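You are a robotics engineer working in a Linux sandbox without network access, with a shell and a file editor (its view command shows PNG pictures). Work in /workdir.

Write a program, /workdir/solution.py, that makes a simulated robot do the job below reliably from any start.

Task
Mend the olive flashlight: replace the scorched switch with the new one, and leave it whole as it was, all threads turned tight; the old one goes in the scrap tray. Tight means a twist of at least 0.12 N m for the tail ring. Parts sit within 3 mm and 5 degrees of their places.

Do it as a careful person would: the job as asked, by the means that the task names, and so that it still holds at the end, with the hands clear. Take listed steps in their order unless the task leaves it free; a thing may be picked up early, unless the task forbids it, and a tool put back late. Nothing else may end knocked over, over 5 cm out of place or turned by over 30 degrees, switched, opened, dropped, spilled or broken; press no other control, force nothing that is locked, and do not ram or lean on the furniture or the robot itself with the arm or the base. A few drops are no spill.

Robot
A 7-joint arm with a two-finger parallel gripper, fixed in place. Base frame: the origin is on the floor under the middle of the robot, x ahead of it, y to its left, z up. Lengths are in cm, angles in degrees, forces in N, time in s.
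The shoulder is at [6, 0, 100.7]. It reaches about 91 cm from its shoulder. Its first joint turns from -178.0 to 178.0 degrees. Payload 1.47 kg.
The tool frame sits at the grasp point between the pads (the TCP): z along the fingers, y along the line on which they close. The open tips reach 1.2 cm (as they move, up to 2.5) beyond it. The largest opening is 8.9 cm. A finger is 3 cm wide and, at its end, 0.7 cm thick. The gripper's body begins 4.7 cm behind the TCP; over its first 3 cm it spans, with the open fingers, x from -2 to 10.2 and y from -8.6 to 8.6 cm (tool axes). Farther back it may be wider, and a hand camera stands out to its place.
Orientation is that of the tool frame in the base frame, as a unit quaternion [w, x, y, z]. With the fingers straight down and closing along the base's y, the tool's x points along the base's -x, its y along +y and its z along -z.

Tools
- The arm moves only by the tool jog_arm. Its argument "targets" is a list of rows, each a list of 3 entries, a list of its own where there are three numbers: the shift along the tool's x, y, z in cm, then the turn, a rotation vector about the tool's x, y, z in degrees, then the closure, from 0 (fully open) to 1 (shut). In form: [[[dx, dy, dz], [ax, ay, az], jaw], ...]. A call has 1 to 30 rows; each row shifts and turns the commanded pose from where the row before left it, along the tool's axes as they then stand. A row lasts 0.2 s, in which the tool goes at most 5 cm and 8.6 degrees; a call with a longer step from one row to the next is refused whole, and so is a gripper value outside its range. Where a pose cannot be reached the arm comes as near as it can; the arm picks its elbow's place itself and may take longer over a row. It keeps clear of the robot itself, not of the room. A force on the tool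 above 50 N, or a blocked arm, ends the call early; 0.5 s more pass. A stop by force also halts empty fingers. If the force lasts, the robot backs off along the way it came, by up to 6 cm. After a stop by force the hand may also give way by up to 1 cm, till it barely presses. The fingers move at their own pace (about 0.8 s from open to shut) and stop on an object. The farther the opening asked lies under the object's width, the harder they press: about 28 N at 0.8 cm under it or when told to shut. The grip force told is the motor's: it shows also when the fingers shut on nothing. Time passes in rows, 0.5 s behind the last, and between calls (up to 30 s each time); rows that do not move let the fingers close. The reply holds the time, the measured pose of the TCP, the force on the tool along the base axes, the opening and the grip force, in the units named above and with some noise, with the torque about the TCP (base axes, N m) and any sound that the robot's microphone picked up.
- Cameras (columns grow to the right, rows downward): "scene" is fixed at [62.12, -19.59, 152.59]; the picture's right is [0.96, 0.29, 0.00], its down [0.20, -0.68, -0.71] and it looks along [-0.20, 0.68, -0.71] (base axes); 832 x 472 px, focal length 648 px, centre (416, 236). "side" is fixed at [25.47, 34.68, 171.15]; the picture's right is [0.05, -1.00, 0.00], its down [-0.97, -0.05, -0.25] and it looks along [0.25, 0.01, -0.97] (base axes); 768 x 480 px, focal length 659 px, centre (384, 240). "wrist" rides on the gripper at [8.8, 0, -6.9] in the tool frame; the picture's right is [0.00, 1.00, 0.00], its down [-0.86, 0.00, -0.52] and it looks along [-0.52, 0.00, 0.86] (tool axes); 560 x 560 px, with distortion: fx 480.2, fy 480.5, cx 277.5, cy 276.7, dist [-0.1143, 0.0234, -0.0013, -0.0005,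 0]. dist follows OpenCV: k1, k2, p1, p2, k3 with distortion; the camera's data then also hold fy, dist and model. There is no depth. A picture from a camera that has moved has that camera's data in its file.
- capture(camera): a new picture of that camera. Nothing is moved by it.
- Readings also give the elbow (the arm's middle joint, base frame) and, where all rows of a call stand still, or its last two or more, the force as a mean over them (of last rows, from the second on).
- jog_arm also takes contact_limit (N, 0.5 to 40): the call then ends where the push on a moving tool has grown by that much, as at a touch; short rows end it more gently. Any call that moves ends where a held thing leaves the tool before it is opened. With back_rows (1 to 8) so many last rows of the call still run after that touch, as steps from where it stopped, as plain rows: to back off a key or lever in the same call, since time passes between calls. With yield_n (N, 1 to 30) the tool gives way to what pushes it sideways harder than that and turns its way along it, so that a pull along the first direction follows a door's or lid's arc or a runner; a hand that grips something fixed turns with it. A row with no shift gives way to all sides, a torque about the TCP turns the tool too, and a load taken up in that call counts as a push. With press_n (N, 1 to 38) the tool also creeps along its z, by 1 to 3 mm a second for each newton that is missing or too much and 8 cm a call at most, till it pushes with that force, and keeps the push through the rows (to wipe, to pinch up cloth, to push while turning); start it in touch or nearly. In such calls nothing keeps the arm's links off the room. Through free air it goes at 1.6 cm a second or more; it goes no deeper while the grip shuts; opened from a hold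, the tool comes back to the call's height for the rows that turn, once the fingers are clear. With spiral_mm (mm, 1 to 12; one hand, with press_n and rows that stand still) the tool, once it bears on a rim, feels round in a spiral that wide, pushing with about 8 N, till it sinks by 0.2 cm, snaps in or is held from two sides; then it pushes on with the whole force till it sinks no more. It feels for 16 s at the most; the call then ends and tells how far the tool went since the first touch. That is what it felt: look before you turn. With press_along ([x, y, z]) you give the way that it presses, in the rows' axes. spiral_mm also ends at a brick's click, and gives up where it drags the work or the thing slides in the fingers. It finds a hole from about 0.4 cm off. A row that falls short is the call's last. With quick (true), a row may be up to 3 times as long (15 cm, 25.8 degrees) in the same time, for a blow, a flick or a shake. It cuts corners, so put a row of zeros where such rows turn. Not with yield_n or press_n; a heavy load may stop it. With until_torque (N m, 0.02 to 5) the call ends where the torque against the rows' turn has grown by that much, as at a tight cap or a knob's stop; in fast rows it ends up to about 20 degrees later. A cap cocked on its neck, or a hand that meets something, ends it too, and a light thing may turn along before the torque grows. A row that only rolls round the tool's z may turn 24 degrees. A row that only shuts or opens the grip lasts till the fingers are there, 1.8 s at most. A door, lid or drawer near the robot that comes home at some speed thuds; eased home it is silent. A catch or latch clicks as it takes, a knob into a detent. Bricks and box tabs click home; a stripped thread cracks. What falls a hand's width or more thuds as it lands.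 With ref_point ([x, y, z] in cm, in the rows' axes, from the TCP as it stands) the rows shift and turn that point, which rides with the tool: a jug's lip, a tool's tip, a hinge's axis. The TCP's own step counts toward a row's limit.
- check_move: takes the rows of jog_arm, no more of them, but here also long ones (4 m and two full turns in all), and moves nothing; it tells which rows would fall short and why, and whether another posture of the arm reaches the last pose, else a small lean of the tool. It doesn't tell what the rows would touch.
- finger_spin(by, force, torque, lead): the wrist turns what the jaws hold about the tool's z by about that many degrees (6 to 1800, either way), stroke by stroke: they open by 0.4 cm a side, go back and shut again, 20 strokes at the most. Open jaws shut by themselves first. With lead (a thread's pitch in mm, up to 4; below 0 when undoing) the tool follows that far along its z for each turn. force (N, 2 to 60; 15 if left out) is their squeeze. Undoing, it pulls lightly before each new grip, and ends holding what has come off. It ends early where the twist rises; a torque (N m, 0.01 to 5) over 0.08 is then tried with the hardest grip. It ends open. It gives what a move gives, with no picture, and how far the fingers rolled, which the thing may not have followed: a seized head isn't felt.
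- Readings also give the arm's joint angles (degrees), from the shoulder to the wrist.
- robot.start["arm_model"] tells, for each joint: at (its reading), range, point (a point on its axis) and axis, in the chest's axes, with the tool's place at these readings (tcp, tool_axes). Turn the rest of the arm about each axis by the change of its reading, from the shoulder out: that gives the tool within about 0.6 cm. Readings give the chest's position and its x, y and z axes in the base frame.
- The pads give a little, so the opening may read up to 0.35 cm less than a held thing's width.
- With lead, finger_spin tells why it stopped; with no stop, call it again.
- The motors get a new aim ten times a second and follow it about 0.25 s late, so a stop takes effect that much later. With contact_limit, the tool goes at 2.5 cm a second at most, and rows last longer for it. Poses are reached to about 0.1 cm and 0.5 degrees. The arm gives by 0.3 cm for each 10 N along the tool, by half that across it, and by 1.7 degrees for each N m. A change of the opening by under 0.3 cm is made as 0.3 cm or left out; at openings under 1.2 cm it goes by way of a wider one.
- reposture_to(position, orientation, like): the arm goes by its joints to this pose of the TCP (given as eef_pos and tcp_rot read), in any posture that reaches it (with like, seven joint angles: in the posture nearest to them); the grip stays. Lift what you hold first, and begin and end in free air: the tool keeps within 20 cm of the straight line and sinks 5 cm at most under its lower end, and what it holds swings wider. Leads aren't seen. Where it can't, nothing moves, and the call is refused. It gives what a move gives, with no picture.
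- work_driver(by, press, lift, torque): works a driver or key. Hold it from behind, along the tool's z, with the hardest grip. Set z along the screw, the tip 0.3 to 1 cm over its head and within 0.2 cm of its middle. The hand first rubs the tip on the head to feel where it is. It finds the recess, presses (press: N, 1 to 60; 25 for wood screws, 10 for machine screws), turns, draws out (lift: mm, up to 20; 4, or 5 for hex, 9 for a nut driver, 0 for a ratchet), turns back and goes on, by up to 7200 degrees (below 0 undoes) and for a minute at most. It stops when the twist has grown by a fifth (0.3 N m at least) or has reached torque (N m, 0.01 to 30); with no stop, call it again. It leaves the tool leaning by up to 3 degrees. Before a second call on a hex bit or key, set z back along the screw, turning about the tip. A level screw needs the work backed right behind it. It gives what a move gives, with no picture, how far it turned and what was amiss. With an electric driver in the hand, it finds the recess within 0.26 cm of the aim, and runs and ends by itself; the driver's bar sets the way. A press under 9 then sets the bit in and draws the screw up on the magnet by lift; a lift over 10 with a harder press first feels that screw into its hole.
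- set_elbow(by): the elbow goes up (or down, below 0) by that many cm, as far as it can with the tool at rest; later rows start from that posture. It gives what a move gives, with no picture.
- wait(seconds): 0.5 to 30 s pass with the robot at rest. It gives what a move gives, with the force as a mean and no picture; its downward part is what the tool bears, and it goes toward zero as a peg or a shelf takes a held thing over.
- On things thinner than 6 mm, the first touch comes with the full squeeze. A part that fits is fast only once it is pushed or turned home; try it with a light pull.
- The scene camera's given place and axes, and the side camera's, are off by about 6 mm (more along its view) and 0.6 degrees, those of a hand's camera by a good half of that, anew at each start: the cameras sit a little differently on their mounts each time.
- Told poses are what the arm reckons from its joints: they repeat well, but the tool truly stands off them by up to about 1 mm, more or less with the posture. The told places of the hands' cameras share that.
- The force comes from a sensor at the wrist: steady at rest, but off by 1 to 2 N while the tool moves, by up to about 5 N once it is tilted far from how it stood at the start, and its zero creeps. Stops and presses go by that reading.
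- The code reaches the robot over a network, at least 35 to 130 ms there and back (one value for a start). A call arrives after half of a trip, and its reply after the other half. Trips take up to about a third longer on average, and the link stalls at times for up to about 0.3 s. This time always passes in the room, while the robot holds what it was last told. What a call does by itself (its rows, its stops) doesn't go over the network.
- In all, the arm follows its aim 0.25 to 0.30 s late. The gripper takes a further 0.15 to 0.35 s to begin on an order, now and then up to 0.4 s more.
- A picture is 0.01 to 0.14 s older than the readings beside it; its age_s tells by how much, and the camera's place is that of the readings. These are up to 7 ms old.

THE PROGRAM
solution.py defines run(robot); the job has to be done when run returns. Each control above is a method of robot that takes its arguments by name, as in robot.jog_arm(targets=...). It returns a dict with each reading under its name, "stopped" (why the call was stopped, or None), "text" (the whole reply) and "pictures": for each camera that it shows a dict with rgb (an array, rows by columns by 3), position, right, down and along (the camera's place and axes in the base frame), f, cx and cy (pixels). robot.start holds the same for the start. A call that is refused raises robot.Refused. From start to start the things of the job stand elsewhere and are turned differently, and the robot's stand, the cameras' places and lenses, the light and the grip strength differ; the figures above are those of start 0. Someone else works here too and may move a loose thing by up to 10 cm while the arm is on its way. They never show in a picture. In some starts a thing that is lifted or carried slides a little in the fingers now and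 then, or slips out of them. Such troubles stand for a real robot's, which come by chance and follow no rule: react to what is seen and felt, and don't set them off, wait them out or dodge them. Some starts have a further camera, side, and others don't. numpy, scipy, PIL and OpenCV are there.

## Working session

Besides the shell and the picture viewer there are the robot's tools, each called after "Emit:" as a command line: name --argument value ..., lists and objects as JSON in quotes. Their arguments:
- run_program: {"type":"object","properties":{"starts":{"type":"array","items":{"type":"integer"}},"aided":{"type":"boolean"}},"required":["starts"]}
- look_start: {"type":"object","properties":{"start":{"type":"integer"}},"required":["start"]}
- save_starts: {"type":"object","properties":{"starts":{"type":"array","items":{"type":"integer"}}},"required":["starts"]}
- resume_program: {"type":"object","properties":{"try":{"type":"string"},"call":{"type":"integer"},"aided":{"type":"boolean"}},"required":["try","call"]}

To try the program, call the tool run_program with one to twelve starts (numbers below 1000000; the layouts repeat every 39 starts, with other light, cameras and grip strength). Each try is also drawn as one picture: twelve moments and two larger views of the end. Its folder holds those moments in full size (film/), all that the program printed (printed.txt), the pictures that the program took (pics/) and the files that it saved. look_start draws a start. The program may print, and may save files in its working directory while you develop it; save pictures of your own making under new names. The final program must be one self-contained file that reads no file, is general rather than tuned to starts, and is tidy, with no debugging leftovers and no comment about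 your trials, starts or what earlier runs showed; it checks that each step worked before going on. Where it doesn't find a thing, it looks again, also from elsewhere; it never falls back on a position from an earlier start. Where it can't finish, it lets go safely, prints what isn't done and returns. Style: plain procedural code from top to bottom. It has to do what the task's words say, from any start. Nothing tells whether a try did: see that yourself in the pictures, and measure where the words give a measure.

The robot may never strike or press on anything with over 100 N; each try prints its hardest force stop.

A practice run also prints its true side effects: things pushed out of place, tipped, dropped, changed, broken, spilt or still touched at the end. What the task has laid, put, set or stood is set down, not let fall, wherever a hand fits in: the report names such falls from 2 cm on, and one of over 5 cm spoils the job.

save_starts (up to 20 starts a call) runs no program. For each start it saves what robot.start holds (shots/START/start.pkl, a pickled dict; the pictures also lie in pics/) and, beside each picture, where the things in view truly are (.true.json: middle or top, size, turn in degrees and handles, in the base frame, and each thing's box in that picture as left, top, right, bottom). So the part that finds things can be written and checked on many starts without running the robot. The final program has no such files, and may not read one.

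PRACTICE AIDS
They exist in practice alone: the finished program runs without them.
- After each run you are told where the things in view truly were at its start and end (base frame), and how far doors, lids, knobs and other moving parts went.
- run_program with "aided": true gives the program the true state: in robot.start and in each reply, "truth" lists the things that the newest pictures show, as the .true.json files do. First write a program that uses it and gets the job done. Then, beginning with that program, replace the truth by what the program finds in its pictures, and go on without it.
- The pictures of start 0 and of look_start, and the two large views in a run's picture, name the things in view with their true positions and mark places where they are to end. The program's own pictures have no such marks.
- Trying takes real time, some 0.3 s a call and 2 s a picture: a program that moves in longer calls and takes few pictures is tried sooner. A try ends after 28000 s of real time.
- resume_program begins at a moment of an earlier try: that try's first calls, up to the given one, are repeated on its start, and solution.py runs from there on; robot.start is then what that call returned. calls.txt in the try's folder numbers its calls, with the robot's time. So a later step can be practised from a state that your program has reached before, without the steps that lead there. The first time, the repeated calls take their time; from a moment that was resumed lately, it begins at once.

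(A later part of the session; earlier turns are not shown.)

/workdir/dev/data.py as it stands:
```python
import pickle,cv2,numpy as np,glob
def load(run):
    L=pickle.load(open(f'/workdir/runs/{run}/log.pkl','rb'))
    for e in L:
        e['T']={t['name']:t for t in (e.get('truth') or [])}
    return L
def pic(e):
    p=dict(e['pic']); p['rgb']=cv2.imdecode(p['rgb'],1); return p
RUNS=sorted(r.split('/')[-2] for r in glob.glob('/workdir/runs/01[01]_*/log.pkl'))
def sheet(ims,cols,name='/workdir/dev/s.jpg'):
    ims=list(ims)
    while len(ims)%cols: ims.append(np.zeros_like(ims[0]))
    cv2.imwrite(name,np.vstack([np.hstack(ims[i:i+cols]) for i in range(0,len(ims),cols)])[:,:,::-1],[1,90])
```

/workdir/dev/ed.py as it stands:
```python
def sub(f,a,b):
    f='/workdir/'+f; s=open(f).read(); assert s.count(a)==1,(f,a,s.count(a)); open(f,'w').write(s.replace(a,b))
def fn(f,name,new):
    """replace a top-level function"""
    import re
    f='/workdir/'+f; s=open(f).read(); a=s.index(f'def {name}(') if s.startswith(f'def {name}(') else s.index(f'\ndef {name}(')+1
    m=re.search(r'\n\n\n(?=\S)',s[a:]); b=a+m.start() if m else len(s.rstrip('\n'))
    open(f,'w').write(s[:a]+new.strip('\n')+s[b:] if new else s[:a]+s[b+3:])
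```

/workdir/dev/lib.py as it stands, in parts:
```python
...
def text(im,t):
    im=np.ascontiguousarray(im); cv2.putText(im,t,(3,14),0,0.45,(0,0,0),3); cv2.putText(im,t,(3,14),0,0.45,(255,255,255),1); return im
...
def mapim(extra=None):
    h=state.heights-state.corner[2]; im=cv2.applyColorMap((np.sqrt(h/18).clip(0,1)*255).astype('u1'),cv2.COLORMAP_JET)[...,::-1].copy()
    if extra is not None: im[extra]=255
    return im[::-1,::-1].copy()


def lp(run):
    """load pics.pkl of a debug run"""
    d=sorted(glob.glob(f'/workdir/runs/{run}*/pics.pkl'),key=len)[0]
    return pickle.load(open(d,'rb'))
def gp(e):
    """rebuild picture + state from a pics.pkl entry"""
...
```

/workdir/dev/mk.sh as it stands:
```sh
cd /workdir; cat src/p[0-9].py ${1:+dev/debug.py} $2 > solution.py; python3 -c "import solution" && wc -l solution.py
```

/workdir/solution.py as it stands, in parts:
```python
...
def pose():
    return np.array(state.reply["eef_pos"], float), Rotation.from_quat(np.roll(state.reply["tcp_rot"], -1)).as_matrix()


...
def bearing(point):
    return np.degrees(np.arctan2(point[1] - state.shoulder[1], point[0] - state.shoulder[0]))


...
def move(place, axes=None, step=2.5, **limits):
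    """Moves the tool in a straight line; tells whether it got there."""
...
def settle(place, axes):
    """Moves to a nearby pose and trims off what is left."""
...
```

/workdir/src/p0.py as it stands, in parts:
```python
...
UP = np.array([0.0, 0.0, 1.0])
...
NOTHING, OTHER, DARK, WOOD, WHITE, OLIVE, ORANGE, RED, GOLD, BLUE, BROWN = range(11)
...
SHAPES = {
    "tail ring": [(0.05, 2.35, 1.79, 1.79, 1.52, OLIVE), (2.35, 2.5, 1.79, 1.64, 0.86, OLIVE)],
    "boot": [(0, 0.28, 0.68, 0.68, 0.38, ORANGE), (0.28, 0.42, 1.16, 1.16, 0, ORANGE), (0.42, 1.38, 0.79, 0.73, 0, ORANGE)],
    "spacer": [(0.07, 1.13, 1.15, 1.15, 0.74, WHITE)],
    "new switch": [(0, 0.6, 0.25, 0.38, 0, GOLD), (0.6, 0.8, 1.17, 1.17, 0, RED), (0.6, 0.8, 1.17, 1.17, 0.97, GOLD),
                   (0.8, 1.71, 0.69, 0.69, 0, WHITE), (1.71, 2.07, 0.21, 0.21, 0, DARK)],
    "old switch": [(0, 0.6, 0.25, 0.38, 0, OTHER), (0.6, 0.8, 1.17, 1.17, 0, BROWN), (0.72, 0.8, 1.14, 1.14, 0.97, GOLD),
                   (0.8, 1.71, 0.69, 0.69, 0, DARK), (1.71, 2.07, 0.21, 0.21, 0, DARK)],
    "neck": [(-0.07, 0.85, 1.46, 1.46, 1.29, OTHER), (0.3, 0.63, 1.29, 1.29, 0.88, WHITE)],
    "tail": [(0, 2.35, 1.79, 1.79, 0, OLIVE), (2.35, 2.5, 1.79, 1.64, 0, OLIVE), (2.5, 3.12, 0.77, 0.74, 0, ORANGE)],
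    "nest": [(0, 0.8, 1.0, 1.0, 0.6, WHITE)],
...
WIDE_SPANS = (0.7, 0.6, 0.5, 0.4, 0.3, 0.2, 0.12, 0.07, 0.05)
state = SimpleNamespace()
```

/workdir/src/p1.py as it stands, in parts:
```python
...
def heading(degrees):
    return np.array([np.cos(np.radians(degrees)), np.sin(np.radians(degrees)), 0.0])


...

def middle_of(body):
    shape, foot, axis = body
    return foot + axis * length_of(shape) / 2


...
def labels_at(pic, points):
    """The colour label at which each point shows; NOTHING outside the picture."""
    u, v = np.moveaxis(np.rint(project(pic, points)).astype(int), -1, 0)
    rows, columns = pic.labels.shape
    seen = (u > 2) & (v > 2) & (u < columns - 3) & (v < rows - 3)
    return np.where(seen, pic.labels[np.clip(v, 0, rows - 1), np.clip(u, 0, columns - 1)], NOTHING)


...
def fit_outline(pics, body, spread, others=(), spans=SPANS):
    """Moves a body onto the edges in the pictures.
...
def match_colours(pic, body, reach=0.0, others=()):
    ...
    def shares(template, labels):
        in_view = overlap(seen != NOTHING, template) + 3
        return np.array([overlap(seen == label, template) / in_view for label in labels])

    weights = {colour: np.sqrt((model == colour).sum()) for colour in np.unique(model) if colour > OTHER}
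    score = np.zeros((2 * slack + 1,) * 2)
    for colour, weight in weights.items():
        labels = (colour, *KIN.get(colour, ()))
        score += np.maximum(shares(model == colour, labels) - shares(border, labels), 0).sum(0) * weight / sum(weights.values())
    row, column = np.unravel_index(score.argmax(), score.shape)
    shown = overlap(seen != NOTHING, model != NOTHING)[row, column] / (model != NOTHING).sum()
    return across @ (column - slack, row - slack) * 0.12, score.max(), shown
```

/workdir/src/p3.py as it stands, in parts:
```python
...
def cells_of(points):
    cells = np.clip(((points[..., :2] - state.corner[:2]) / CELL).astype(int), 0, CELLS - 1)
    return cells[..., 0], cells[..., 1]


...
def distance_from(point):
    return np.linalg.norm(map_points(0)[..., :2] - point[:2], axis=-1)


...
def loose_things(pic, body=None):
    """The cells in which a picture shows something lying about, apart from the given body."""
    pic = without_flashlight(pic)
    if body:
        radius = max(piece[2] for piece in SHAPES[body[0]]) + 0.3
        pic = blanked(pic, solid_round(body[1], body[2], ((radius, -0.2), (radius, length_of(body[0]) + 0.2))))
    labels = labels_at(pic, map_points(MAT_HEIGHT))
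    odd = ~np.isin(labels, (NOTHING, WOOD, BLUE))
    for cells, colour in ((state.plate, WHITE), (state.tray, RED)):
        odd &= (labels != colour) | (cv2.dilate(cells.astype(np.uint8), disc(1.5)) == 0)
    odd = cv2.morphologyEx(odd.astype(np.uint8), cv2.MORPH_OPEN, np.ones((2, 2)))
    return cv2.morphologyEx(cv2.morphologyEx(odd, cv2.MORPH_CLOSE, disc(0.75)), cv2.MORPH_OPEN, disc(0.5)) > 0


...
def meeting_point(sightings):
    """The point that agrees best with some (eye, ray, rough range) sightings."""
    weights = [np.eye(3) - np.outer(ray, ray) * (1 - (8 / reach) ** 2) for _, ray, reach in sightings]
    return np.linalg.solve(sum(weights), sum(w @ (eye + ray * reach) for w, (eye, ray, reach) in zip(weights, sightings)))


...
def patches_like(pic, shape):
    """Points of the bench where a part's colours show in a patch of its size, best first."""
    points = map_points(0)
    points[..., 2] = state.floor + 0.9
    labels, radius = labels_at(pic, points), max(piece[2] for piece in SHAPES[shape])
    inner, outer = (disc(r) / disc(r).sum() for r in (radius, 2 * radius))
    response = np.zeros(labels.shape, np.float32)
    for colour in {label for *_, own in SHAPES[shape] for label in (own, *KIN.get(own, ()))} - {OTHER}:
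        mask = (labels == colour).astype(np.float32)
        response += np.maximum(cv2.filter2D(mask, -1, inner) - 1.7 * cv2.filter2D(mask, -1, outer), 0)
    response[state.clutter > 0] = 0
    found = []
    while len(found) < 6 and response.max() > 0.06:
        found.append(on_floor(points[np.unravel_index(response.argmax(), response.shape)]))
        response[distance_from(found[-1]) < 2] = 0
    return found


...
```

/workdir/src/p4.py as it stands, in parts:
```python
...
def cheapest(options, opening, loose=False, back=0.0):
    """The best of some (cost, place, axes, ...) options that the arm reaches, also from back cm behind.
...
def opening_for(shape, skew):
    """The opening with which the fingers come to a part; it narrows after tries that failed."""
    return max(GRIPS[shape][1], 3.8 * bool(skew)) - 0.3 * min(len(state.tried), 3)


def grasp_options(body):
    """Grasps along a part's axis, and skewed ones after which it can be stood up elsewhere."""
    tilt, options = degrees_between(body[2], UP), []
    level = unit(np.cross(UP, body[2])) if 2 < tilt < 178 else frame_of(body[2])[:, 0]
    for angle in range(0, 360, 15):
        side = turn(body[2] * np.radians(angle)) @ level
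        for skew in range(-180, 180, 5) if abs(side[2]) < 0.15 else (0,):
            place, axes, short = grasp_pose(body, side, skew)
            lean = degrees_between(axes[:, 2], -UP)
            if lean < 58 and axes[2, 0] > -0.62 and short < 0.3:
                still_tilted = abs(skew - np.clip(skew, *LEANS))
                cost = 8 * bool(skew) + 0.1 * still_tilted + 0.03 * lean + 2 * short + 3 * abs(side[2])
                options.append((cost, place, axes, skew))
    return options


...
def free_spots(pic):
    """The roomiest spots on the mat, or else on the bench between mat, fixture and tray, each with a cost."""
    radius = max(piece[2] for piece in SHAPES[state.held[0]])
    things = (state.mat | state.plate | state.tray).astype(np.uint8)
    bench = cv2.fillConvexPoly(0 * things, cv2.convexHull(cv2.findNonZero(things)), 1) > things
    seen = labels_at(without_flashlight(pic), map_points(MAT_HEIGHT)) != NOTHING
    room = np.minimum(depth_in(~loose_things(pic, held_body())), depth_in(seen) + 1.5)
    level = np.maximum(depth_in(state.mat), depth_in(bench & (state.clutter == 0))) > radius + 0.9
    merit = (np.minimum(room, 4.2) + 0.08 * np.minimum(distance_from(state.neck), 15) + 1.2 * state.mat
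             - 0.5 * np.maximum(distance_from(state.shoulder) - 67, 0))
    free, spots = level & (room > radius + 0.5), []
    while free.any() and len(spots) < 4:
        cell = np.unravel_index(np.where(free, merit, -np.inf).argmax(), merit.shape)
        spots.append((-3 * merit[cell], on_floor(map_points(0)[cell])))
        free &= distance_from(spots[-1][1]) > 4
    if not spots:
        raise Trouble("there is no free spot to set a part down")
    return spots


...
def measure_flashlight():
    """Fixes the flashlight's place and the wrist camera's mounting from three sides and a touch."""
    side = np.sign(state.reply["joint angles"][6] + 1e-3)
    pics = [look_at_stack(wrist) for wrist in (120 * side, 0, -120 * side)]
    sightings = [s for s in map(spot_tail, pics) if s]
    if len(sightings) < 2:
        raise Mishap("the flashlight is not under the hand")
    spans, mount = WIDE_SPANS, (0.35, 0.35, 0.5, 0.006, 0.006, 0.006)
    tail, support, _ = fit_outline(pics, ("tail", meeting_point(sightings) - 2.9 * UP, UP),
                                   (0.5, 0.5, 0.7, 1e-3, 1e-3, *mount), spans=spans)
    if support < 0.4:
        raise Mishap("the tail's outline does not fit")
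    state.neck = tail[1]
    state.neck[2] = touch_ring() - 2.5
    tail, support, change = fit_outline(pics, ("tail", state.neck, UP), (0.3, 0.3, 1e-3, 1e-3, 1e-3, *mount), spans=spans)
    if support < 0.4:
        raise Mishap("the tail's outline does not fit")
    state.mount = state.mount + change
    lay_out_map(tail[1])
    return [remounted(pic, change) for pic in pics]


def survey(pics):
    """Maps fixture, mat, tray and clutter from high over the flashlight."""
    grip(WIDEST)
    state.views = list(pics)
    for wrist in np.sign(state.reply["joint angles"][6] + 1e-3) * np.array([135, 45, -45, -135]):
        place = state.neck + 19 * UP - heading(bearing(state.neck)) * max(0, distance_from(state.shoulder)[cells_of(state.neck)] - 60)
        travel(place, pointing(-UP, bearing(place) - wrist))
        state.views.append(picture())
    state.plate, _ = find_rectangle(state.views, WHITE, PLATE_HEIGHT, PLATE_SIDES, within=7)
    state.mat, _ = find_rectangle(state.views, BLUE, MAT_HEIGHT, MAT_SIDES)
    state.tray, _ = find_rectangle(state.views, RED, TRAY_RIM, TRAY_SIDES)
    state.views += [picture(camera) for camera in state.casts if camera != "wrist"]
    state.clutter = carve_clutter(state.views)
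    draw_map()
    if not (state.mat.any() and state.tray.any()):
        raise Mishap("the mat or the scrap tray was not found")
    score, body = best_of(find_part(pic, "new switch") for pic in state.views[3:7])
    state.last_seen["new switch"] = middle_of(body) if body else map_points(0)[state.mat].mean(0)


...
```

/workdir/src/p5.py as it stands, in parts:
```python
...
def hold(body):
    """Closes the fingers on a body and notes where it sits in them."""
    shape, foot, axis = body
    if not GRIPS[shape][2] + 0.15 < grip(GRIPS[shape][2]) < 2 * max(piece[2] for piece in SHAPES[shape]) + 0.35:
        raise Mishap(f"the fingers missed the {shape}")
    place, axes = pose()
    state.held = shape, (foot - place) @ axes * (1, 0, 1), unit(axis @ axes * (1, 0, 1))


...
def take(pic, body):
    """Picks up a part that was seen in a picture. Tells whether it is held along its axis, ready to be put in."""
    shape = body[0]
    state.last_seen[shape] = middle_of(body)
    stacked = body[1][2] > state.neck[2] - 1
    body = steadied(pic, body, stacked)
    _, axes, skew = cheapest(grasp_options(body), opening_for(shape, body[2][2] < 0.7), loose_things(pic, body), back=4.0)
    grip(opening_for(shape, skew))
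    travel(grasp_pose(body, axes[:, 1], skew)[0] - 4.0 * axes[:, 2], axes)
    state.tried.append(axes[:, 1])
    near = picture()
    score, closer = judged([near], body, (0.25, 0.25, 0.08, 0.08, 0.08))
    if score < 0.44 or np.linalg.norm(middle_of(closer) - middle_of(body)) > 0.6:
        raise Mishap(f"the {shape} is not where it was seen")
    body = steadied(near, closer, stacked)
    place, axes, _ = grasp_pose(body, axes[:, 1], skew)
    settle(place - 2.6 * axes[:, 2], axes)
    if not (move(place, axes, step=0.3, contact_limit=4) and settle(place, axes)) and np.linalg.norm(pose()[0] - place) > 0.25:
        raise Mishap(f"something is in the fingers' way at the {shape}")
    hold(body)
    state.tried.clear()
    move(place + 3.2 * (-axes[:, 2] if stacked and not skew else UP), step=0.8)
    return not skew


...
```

```bash
cd /workdir && grep -n "TRUE\|PRINT\|> take\b\|cheapest list [23]\.[0-9]* arr\|judged take\|hold\|feel\|> park\|> put_in\|STOP" runs/024_start120/log.txt | cut -c1-170 | head -70; echo; grep -n "TRUE\|PRINT\|> take\b\|cheapest list [23]\.[0-9]* arr\|judged take\|hold\|feel\|> park\|> put_in\|STOP" runs/025_start112/log.txt | cut -c1-170 | head -40
```

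```text
12:  TRUE new switch ([45.9, 56.9, 77.6], 143)
13:  > take pic2 (new switch,[45.52 56.22 78.48],[ 0.25  0.49 -0.84]) t 362.3 call 8
15:   cheapest list 3.80 arr = ([46.38 56.94 79.92],z[-0.08  0.12 -0.99]y[ 0.76 -0.63 -0.14],150)
17:   judged take (0.54,(new switch,[45.55 56.23 78.43],[ 0.27  0.54 -0.79]))
21:   hold (new switch,[45.55 56.23 78.43],[ 0.27  0.54 -0.79]) = None held (new switch,[-1.13  0.    1.36],[ 0.51 -0.    0.86])
22:  > park t 381.6 call 20
26:   cheapest list 3.65 arr = ([44.18 57.14 79.47],z[ 0.75 -0.43 -0.5 ]y[-0.5  -0.87  0.  ])
27:   feel [44.18 57.14 78.67] 2 = True at [44.22 57.15 79.48] [0.9, -0.5, 0.1]
43:  TRUE new switch ([46.0, 55.7, 77.6], 119)
44:  > take pic9 (new switch,[45.02 55.63 78.07],[ 0.87 -0.14 -0.48]) t 418.0 call 44
46:   cheapest list 3.80 arr = ([45.64 55.54 79.9 ],z[ 0.36 -0.06 -0.93]y[-0.16 -0.99  0.  ],140)
48:   judged take (0.54,(new switch,[45.06 55.7  78.07],[ 0.86 -0.16 -0.48]))
52:   hold (new switch,[45.06 55.7  78.07],[ 0.86 -0.16 -0.48]) = None held (new switch,[-1.28  0.    1.45],[ 0.64 -0.    0.77])
53:  > park t 439.0 call 58
57:   cheapest list 3.71 arr = ([45.23 54.92 79.66],z[ 0.21  0.78 -0.59]y[ 0.97 -0.26  0.  ])
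58:   feel [45.23 54.92 78.86] 2 = True at [45.2  54.92 79.63] [0.6, -0.6, 0.5]
74:  TRUE new switch ([45.7, 57.0, 77.6], 119)
75:  > take pic16 (new switch,[45.35 56.04 78.07],[ 0.37  0.79 -0.48]) t 477.8 call 84
77:   cheapest list 3.80 arr = ([45.54 56.45 79.89],z[ 0.19  0.4  -0.9 ]y[ 0.91 -0.42 -0.  ],145)
79:   judged take (0.55,(new switch,[45.39 56.01 78.06],[ 0.27  0.84 -0.47]))
83:   hold (new switch,[45.39 56.01 78.06],[ 0.27  0.84 -0.47]) = None held (new switch,[-1.2   0.    1.44],[ 0.58 -0.    0.82])
84:  > park t 496.8 call 96
88:   cheapest list 3.65 arr = ([44.15 57.16 79.51],z[ 0.75 -0.43 -0.5 ]y[-0.5  -0.87  0.  ])
89:   feel [44.15 57.16 78.71] 2 = True at [44.09 57.13 79.53] [1.0, -0.5, 0.4]
105:  TRUE new switch ([46.2, 55.1, 77.6], 119)
106:  > take pic23 (new switch,[45.2  54.53 78.07],[ 0.81  0.33 -0.48]) t 535.5 call 120
108:   cheapest list 3.80 arr = ([46.31 54.97 79.82],z[ 0.1   0.04 -0.99]y[ 0.38 -0.93  0.  ],125)
110:   judged take (0.56,(new switch,[45.23 54.6  78.07],[ 0.83  0.3  -0.47]))
114:   hold (new switch,[45.23 54.6  78.07],[ 0.83  0.3  -0.47]) = None held (new switch,[-1.38 -0.    1.67],[ 0.82 -0.    0.58])
115:  > park t 555.2 call 134
119:   cheapest list 3.65 arr = ([44.13 57.17 79.49],z[ 0.75 -0.43 -0.5 ]y[-0.5  -0.87  0.  ])
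120:   feel [44.13 57.17 78.69] 2 = True at [44.16 57.17 79.47] [0.6, -0.3, 0.4]
136:  TRUE new switch ([43.3, 58.8, 77.0], 119)
137:  > take pic30 (new switch,[44.06 58.15 77.45],[-0.8   0.38 -0.47]) t 592.8 call 158
139:   cheapest list 3.80 arr = ([42.18 59.03 79.05],z[ 0.28 -0.13 -0.95]y[ 0.43  0.9  -0.  ],100)
141:   judged take (0.55,(new switch,[44.11 58.23 77.45],[-0.82  0.36 -0.46]))
145:   hold (new switch,[44.11 58.23 77.45],[-0.82  0.36 -0.46]) = None held (new switch,[-1.49 -0.    2.09],[ 0.98 -0.    0.18])
146:  > park t 614.1 call 172
150:   cheapest list 3.71 arr = ([45.91 54.63 79.71],z[ 0.64  0.37 -0.67]y[ 0.5  -0.87  0.  ])
151:   feel [45.91 54.63 78.91] 2 = True at [45.94 54.64 79.65] [0.7, -0.2, 0.4]
164:  TRUE new switch ([45.7, 54.6, 77.7], 33)
165:  > take pic36 (new switch,[46.12 54.73 76.78],[-0.47 -0.25  0.85]) t 642.5 call 193
167:   cheapest list 2.80 arr = ([44.32 53.79 79.99],z[ 0.47  0.25 -0.85]y[ 0.64 -0.76  0.14],0)
169:   judged take (0.76,(new switch,[46.16 54.7  76.79],[-0.5  -0.24  0.83]))
172: PRINT something is in the fingers' way at the new switch

10:  TRUE boot ([55.6, 47.1, 77.4], 180)
11:  > take pic1 (boot,[55.75 47.05 78.13],[ 0.02 -0.01 -1.  ]) t 412.3 call 6
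13:   cheapest list 3.80 arr = ([54.56 47.07 79.68],z[ 0.2  -0.01 -0.98]y[ 0.    1.   -0.01],170)
15:   judged take (0.66,(boot,[55.78 47.13 78.15],[ 0.02 -0.01 -1.  ]))
19:   hold (boot,[55.78 47.13 78.15],[ 0.02 -0.01 -1.  ]) = None held (boot,[-0.84 -0.    1.88],[0.18 0.   0.98])
20:  > park t 430.3 call 18
24:   cheapest list 2.87 arr = ([53.1  41.57 79.65],z[ 0.43  0.75 -0.5 ]y[ 0.87 -0.5   0.  ])
25:   feel [53.1  41.57 78.85] 2 = True at [53.12 41.62 79.42] [0.5, -0.4, -0.3]
39:  TRUE boot ([54.6, 44.3, 77.4], 180)
40:  > take pic7 (boot,[54.82 44.35 78.13],[ 0.01  0.   -1.  ]) t 460.7 call 41
42:   cheapest list 3.80 arr = ([55.74 44.09 79.73],z[-0.07  0.02 -1.  ]y[-0.26 -0.97 -0.  ],175)
44:   judged take (0.74,(boot,[54.59 44.33 78.16],[-0.  0. -1.]))
48:   hold (boot,[54.59 44.33 78.16],[-0.  0. -1.]) = None held (boot,[-0.85  0.    1.78],[0.09 0.   1.  ])
49:  > park t 481.2 call 53
53:   cheapest list 2.95 arr = ([54.66 43.42 79.61],z[ 0.43  0.75 -0.5 ]y[ 0.87 -0.5   0.  ])
54:   feel [54.66 43.42 78.81] 2 = True at [54.61 43.49 79.45] [0.7, -0.5, 0.0]
68:  TRUE boot ([55.4, 45.1, 77.6], 115)
69:  > take pic13 (boot,[55.09 44.56 78.03],[ 0.58  0.75 -0.33]) t 512.1 call 76
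71:   cheapest list 3.80 arr = ([55.76 45.44 79.95],z[ 0.01  0.01 -1.  ]y[ 0.79 -0.61  0.  ],110)
73:   judged take (0.50,(boot,[55.14 44.63 78.03],[ 0.57  0.75 -0.34]))
77:   hold (boot,[55.14 44.63 78.03],[ 0.57  0.75 -0.34]) = None held (boot,[-1.16  0.    1.93],[ 0.94 -0.    0.35])
78:  > park t 532.0 call 89
82:   cheapest list 2.87 arr = ([54.72 43.53 79.42],z[ 0.43  0.75 -0.5 ]y[ 0.87 -0.5   0.  ])
83:   feel [54.72 43.53 78.62] 2 = True at [54.63 43.62 79.58] [0.7, -0.3, 0.0]
97:  TRUE boot ([55.0, 44.3, 77.4], 0)
98:  > take pic19 (boot,[55.12 44.36 76.73],[-0.01 -0.01  1.  ]) t 560.9 call 110
100:   cheapest list 3.00 arr = ([55.11 44.36 79.96],z[ 0.  0. -1.]y[0.26 0.97 0.  ],0)
102:   judged take (0.84,(boot,[55.1  44.35 76.73],[-0.02  0.    1.  ]))
106:   hold (boot,[55.08 44.35 76.74],[-0. -0.  1.]) = None held (boot,[-0.01  0.    3.18],[ 0.01 -0.   -1.  ])
107:  > put_in spacer t 580.3 call 124
112:   feel [61.94 35.04 94.  ] 2.50 = False at [61.91 35.02 94.02] [0.5, -0.3, -0.9]
113:   feel [61.94 35.04 93.5 ] 2.50 = False at [61.89 35.03 93.47] [0.5, -0.6, -0.8]
114:   feel [61.94 35.04 92.4 ] 2.50 = True at [61.94 35.05 92.89] [0.7, -0.6, 0.0]
```

```bash
cd /workdir && grep -n "TRUE\|PRINT\|> take\b\|top_of\|judged take\|hold\|wrist\|> park\|> put_in\|STOP" runs/027_start123/log.txt | cut -c1-210 | head -70
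```

```text
2:  pic0 wrist [54.76 42.02 96.33] op 3.79 |spacer [54.8, 42.1, 89.5] 43 |switch [55.0, 42.1, 89.3] 43
4:  pic1 wrist [54.81 42.03 96.35] op 3.79 |spacer [54.8, 42.1, 89.5] 43 |switch [55.0, 42.1, 89.3] 43
5:  pic2 wrist [54.77 41.99 96.37] op 3.79 |spacer [54.8, 42.1, 89.5] 43 |switch [55.0, 42.1, 89.3] 43
7:  top_of_stack (tail ring,boot,spacer,old switch) = (pic2,(spacer,[55.12 42.1  89.13],[-0.64 -0.09  0.77]))
8:  > take pic2 (spacer,[55.12 42.1  89.13],[-0.64 -0.09  0.77]) t 164.1 call 9
11:   pic3 wrist [50.64 41.48 94.51] op 3.52 |spacer [54.8, 42.1, 89.5] 43 |h boot [48.4, 37.6, 77.2] 115 |l ring [48.5, 37.5, 77.9] 90 |switch [55.0, 42.1, 89.3] 43
12:   judged take (0.48,(spacer,[55.16 42.02 89.12],[-0.67 -0.09  0.74]))
16:   hold (spacer,[55.16 42.02 89.12],[-0.67 -0.09  0.74]) = None held (spacer,[0.02 0.   3.05],[-0.  0. -1.])
17:  > park t 187.0 call 23
19:   pic4 wrist [45.05 51.52 96.4 ] op 2.33 |spacer [45.1, 51.5, 93.8] 1
25:  pic5 wrist [54.68 42.14 96.35] op 3.64 |switch [55.0, 42.1, 89.3] 39
27:  pic6 wrist [54.74 42.03 96.35] op 3.64 |switch [55.0, 42.1, 89.3] 39
29:  pic7 wrist [54.79 42.03 96.4 ] op 3.64 |switch [55.0, 42.1, 89.3] 39
30:  top_of_stack (tail ring,boot,spacer,old switch) = (pic7,(old switch,[54.38 42.33 89.96],[ 0.59  0.01 -0.81]))
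31:  > take pic7 (old switch,[54.38 42.33 89.96],[ 0.59  0.01 -0.81]) t 218.5 call 43
34:   pic8 wrist [56.   42.35 95.33] op 3.64 |switch [55.0, 42.1, 89.3] 39
35:   judged take (0.34,(old switch,[54.59 42.32 89.97],[ 0.54  0.   -0.84]))
36: PRINT the old switch is not where it was seen
39:  pic9 wrist [54.82 41.97 96.43] op 4.63 |switch [55.0, 42.1, 89.3] 39
41:  top_of_stack (tail ring,boot,spacer,old switch) = (pic9,(old switch,[56.26 42.04 90.42],[-0.86 -0.03 -0.51]))
42:  > take pic9 (old switch,[56.26 42.04 90.42],[-0.86 -0.03 -0.51]) t 236.3 call 54
45:   pic10 wrist [53.25 41.94 95.81] op 3.52 |switch [55.0, 42.1, 89.3] 39
46:   judged take (0.26,(old switch,[55.99 42.02 90.41],[-0.85 -0.03 -0.53]))
47: PRINT the old switch is not where it was seen
50:  pic11 wrist [54.79 42.01 96.42] op 4.51 |switch [55.0, 42.1, 89.3] 39
51:  top_of_stack (tail ring,boot,spacer,old switch) = (pic11,(old switch,[55.38 42.24 88.93],[-0.61 -0.13  0.78]))
52:  > take pic11 (old switch,[55.38 42.24 88.93],[-0.61 -0.13  0.78]) t 253.9 call 65
55:   pic12 wrist [50.61 41.2  94.99] op 2.23 |h boot [48.4, 37.6, 77.2] 115 |l ring [48.5, 37.5, 77.9] 90 |switch [55.0, 42.1, 89.3] 39
56:   judged take (0.67,(old switch,[55.26 42.4  88.88],[-0.61 -0.15  0.78]))
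60: PRINT the fingers missed the old switch
63:  pic13 wrist [54.78 41.98 96.38] op 3.55 |switch [55.0, 42.1, 89.3] 39
65:  top_of_stack (tail ring,boot,spacer,old switch) = (pic13,(old switch,[55.65 43.23 90.54],[-0.45 -0.72 -0.54]))
66:  > take pic13 (old switch,[55.65 43.23 90.54],[-0.45 -0.72 -0.54]) t 282.1 call 85
69:   pic14 wrist [54.24 40.97 95.9 ] op 2.83 |switch [55.0, 42.1, 89.3] 39
70:   judged take (0.16,(old switch,[55.57 42.99 90.54],[-0.45 -0.7  -0.56]))
71: PRINT the old switch is not where it was seen
74:  pic15 wrist [54.82 41.99 96.4 ] op 3.84 |switch [55.0, 42.1, 89.3] 39
76:  top_of_stack (tail ring,boot,spacer,old switch) = (pic15,(old switch,[54.49 41.12 90.63],[ 0.51  0.28 -0.81]))
77:  > take pic15 (old switch,[54.49 41.12 90.63],[ 0.51  0.28 -0.81]) t 299.4 call 95
80:   pic16 wrist [55.9  42.03 96.01] op 2.83 |switch [55.0, 42.1, 89.3] 39
81:   judged take (0.20,(old switch,[54.45 41.2  90.62],[ 0.53  0.28 -0.8 ]))
82: PRINT the old switch is not where it was seen
85:  pic17 wrist [54.79 42.04 96.39] op 3.84 |switch [55.0, 42.1, 89.3] 39
87:  top_of_stack (tail ring,boot,spacer,old switch) = (pic17,(old switch,[56.13 42.7  90.36],[-0.76 -0.44 -0.48]))
88:  > take pic17 (old switch,[56.13 42.7  90.36],[-0.76 -0.44 -0.48]) t 315.8 call 105
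91:   pic18 wrist [53.2  40.94 95.79] op 2.83 |h boot [48.4, 37.6, 77.2] 115 |l ring [48.5, 37.5, 77.9] 90 |switch [55.0, 42.1, 89.3] 39
92:   judged take (0.25,(old switch,[55.93 42.59 90.35],[-0.75 -0.44 -0.49]))
93: PRINT the old switch is not where it was seen
96:  pic19 wrist [54.81 42.02 96.4 ] op 3.84 |switch [55.0, 42.1, 89.3] 39
97:  pic20 wrist [54.78 42.   96.39] op 3.84 |switch [55.0, 42.1, 89.3] 39
99:  top_of_stack (tail ring,boot,spacer,old switch) = (pic20,(old switch,[55.52 42.29 88.34],[-0.53 -0.2   0.82]))
100:  > take pic20 (old switch,[55.52 42.29 88.34],[-0.53 -0.2   0.82]) t 344.3 call 119
103:   pic21 wrist [51.47 40.7  94.67] op 1.84 |h boot [48.4, 37.6, 77.2] 115 |l ring [48.5, 37.5, 77.9] 90 |switch [55.0, 42.1, 89.3] 39
104:   judged take (0.70,(old switch,[55.62 42.29 88.38],[-0.57 -0.21  0.79]))
107: PRINT something is in the fingers' way at the old switch
```

```bash
cd /workdir && sed -n 160,180p runs/024_start120/log.txt | cut -c1-220; grep -n "" runs/024_start120/calls.txt | tail -16; cat > /tmp/t.py <<'EOF'
exec(open('/workdir/dev/lib.py').read())
E=lp('024_start120'); ims=[]
for i in (9,10,23,36,37):
    p=gp(E[i]); ims.append(text(cv2.resize(p.rgb,(400,400)),f'pic{i}'))
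p=gp(E[9]); m=mapim(loose_things(p)); ims.append(cv2.resize(m[90:270,90:270],(400,400),interpolation=cv2.INTER_NEAREST))
sheet(ims,3)
EOF
python3 /tmp/t.py
```

```text
  > locate new switch t 638.6 call 190
   cheapest list 3.71 = ([46.43 54.92 96.34],z[ 0.  0. -1.]y[-0.87 -0.5   0.  ])
   pic36 wrist [46.48 54.91 96.41] op 3.67 |switch [45.7, 54.6, 77.7] 33 |h boot [50.0, 51.6, 77.4] 0 |l ring [43.0, 51.5, 77.9] 0
   find_part pic36 new switch = (0.76,(new switch,[46.12 54.73 76.78],[-0.47 -0.25  0.85]))
  TRUE new switch ([45.7, 54.6, 77.7], 33)
  > take pic36 (new switch,[46.12 54.73 76.78],[-0.47 -0.25  0.85]) t 642.5 call 193
   steadied pic36 (new switch,[46.12 54.73 76.78],[-0.47 -0.25  0.85]) False = (new switch,[46.12 54.73 76.78],[-0.47 -0.25  0.85])
   cheapest list 2.80 arr = ([44.32 53.79 79.99],z[ 0.47  0.25 -0.85]y[ 0.64 -0.76  0.14],0)
   pic37 wrist [42.37 52.74 83.36] op 2.75 |switch [45.7, 54.6, 77.7] 33 |l ring [43.0, 51.5, 77.9] 0
   judged take (0.76,(new switch,[46.16 54.7  76.79],[-0.5  -0.24  0.83]))
   steadied pic37 (new switch,[46.16 54.7  76.79],[-0.5  -0.24  0.83]) False = (new switch,[46.16 54.7  76.79],[-0.5  -0.24  0.83])
   settle [42.96 53.15 82.16] z[ 0.5   0.24 -0.83]y[ 0.63 -0.76  0.15] = True at [43.01 53.09 82.13] [0.6, -0.1, 0.0]
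 PRINT something is in the fingers' way at the new switch
 > free_hand t 656.4 call 202
431:431 641.4 s reposture_to
432:432 642.5 s wait
433:433 642.5 s capture
434:434 646.8 s jog_arm
435:435 649.0 s reposture_to
436:436 650.9 s jog_arm
437:437 652.0 s wait
438:438 652.0 s capture
439:439 653.2 s jog_arm
440:440 654.0 s jog_arm
441:441 654.8 s jog_arm
442:442 656.4 s jog_arm
443:443 657.5 s jog_arm
444:444 658.5 s jog_arm
445:445 660.2 s jog_arm
446:446 662.8 s wait
```

View /workdir/dev/s.jpg

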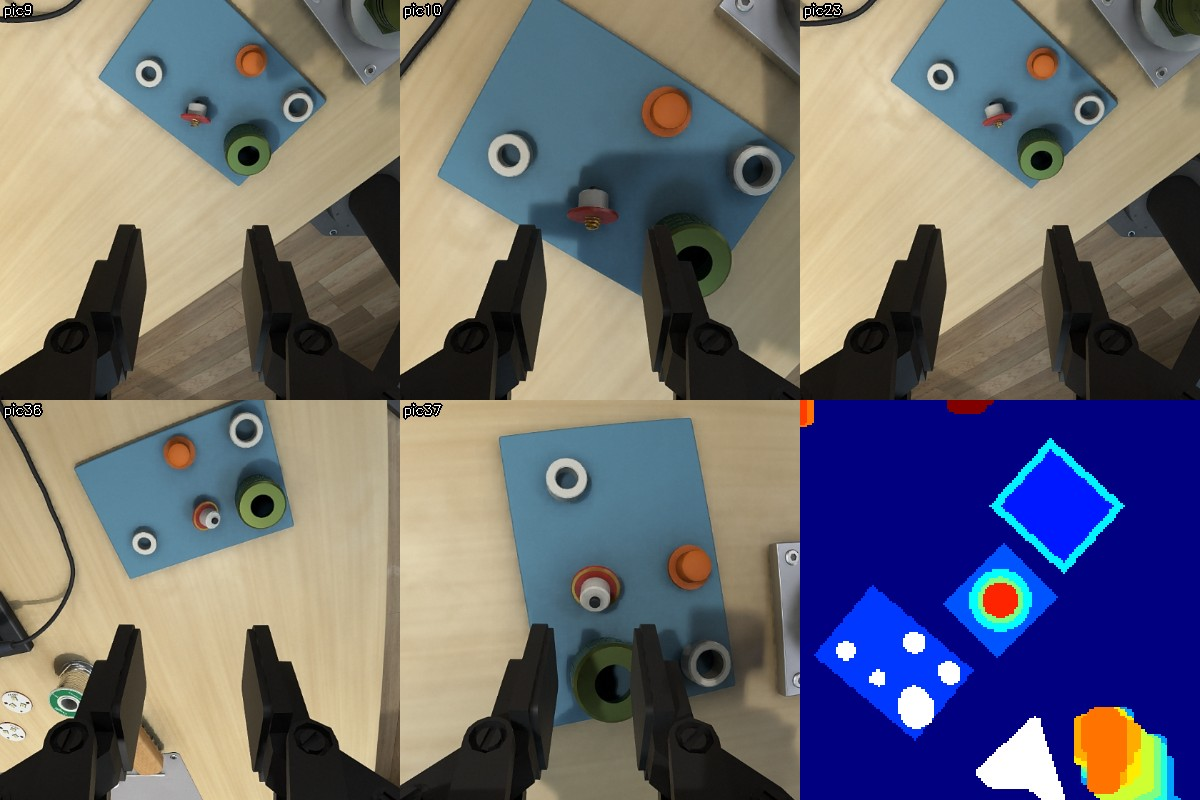

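```bash
cd /workdir && cat > /tmp/e.py <<'EOF'
import sys; sys.path.insert(0,'/workdir/dev')
from ed import *
sub('src/p4.py','''    """The roomiest spots on the mat, or else on the bench between mat, fixture and tray, each with a cost."""
    radius = max(piece[2] for piece in SHAPES[state.held[0]])
''','''    """The roomiest spots on the mat, or else on the bench between mat, fixture and tray, each with a cost.

    A part that is too far overturned to be stood up in one go needs a spot well within reach.
    """
    radius, reach = radius_of(state.held[0]), 61 if state.held[2][2] > 0.3 else 67
''')
sub('src/p4.py','distance_from(state.shoulder) - 67, 0))','distance_from(state.shoulder) - reach, 0))')
sub('src/p4.py','''                cost = 8 * bool(skew) + 0.1 * still_tilted + 0.03 * lean + 2 * short + 3 * abs(side[2])
                options.append((cost, place, axes, skew))''','''                cost = 8 * bool(skew) + 0.08 * still_tilted + 3 * (still_tilted > 50)
                options.append((cost + 0.03 * lean + 2 * short + 3 * abs(side[2]), place, axes, skew))''')
sub('src/p1.py','def middle_of(body):','''def radius_of(shape):
    return max(piece[2] for piece in SHAPES[shape])


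def middle_of(body):''')
sub('src/p3.py','radius = max(piece[2] for piece in SHAPES[body[0]]) + 0.3','radius = radius_of(body[0]) + 0.3')
sub('src/p3.py','labels_at(pic, points), max(piece[2] for piece in SHAPES[shape])','labels_at(pic, points), radius_of(shape)')
sub('src/p5.py','2 * max(piece[2] for piece in SHAPES[shape]) + 0.35','2 * radius_of(shape) + 0.35')
sub('src/p0.py','''    "boot": [(0, 0.28, 0.68, 0.68, 0.38, ORANGE), (0.28, 0.42, 1.16, 1.16, 0, ORANGE), (0.42, 1.38, 0.79, 0.73, 0, ORANGE)],''','''    "boot": [(0, 0.28, 0.68, 0.68, 0.38, ORANGE), (0.28, 0.42, 1.16, 1.16, 0, ORANGE),
             (0.42, 1.38, 0.79, 0.73, 0, ORANGE)],''')
sub('src/p0.py','''    "new switch": [(0, 0.6, 0.25, 0.38, 0, GOLD), (0.6, 0.8, 1.17, 1.17, 0, RED), (0.6, 0.8, 1.17, 1.17, 0.97, GOLD),
                   (0.8, 1.71, 0.69, 0.69, 0, WHITE), (1.71, 2.07, 0.21, 0.21, 0, DARK)],
    "old switch": [(0, 0.6, 0.25, 0.38, 0, OTHER), (0.6, 0.8, 1.17, 1.17, 0, BROWN), (0.72, 0.8, 1.14, 1.14, 0.97, GOLD),
                   (0.8, 1.71, 0.69, 0.69, 0, DARK), (1.71, 2.07, 0.21, 0.21, 0, DARK)],''','''    "new switch": [(0, 0.6, 0.25, 0.38, 0, GOLD), (0.6, 0.8, 1.17, 1.17, 0, RED),
                   (0.6, 0.8, 1.17, 1.17, 0.97, GOLD), (0.8, 1.71, 0.69, 0.69, 0, WHITE),
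                   (1.71, 2.07, 0.21, 0.21, 0, DARK)],
    "old switch": [(0, 0.6, 0.25, 0.38, 0, OTHER), (0.6, 0.8, 1.17, 1.17, 0, BROWN),
                   (0.72, 0.8, 1.14, 1.14, 0.97, GOLD), (0.8, 1.71, 0.69, 0.69, 0, DARK),
                   (1.71, 2.07, 0.21, 0.21, 0, DARK)],''')
sub('src/p1.py','''        score += np.maximum(shares(model == colour, labels) - shares(border, labels), 0).sum(0) * weight / sum(weights.values())''','''        gain = np.maximum(shares(model == colour, labels) - shares(border, labels), 0).sum(0)
        score += gain * weight / sum(weights.values())''')
sub('src/p3.py','''    return np.linalg.solve(sum(weights), sum(w @ (eye + ray * reach) for w, (eye, ray, reach) in zip(weights, sightings)))''','''    pulls = [weight @ (eye + ray * reach) for weight, (eye, ray, reach) in zip(weights, sightings)]
    return np.linalg.solve(sum(weights), sum(pulls))''')
sub('src/p4.py','''    tail, support, change = fit_outline(pics, ("tail", state.neck, UP), (0.3, 0.3, 1e-3, 1e-3, 1e-3, *mount), spans=spans)''','''    tail, support, change = fit_outline(pics, ("tail", state.neck, UP),
                                        (0.3, 0.3, 1e-3, 1e-3, 1e-3, *mount), spans=WIDE_SPANS)''')
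sub('src/p4.py','''    spans, mount = WIDE_SPANS, (0.35''','''    mount = (0.35''')
sub('src/p4.py','''1e-3, 1e-3, *mount), spans=spans)''','''1e-3, 1e-3, *mount), spans=WIDE_SPANS)''')
sub('src/p4.py','''    for wrist in np.sign(state.reply["joint angles"][6] + 1e-3) * np.array([135, 45, -45, -135]):
        place = state.neck + 19 * UP - heading(bearing(state.neck)) * max(0, distance_from(state.shoulder)[cells_of(state.neck)] - 60)
''','''    too_far = max(0, np.hypot(*(state.neck - state.shoulder)[:2]) - 60)
    place = state.neck + 19 * UP - too_far * heading(bearing(state.neck))
    for wrist in np.sign(state.reply["joint angles"][6] + 1e-3) * np.array([135, 45, -45, -135]):
''')
sub('src/p5.py','''    if not (move(place, axes, step=0.3, contact_limit=4) and settle(place, axes)) and np.linalg.norm(pose()[0] - place) > 0.25:
''','''    arrived = move(place, axes, step=0.3, contact_limit=4) and settle(place, axes)
    if not arrived and np.linalg.norm(pose()[0] - place) > 0.25:
''')
EOF
python3 /tmp/e.py && sh dev/mk.sh && awk 'length>120{print FILENAME":"FNR": "length}' src/p*.py; python3 -m pyflakes solution.py 2>&1 | head; sh dev/mk.sh d
```

```text
1290 solution.py
src/p5.py:43: 122
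python3.13: No module named pyflakes
1357 solution.py
```

```bash
cd /workdir && cat > /tmp/e.py <<'EOF'
import sys; sys.path.insert(0,'/workdir/dev')
from ed import *
sub('src/p5.py','''    _, axes, skew = cheapest(grasp_options(body), opening_for(shape, body[2][2] < 0.7), loose_things(pic, body), back=4.0)
''','''    opening = opening_for(shape, body[2][2] < 0.7)
    _, axes, skew = cheapest(grasp_options(body), opening, loose_things(pic, body), back=4.0)
''')
EOF
python3 /tmp/e.py; sh dev/mk.sh d
```

```text
1358 solution.py
```

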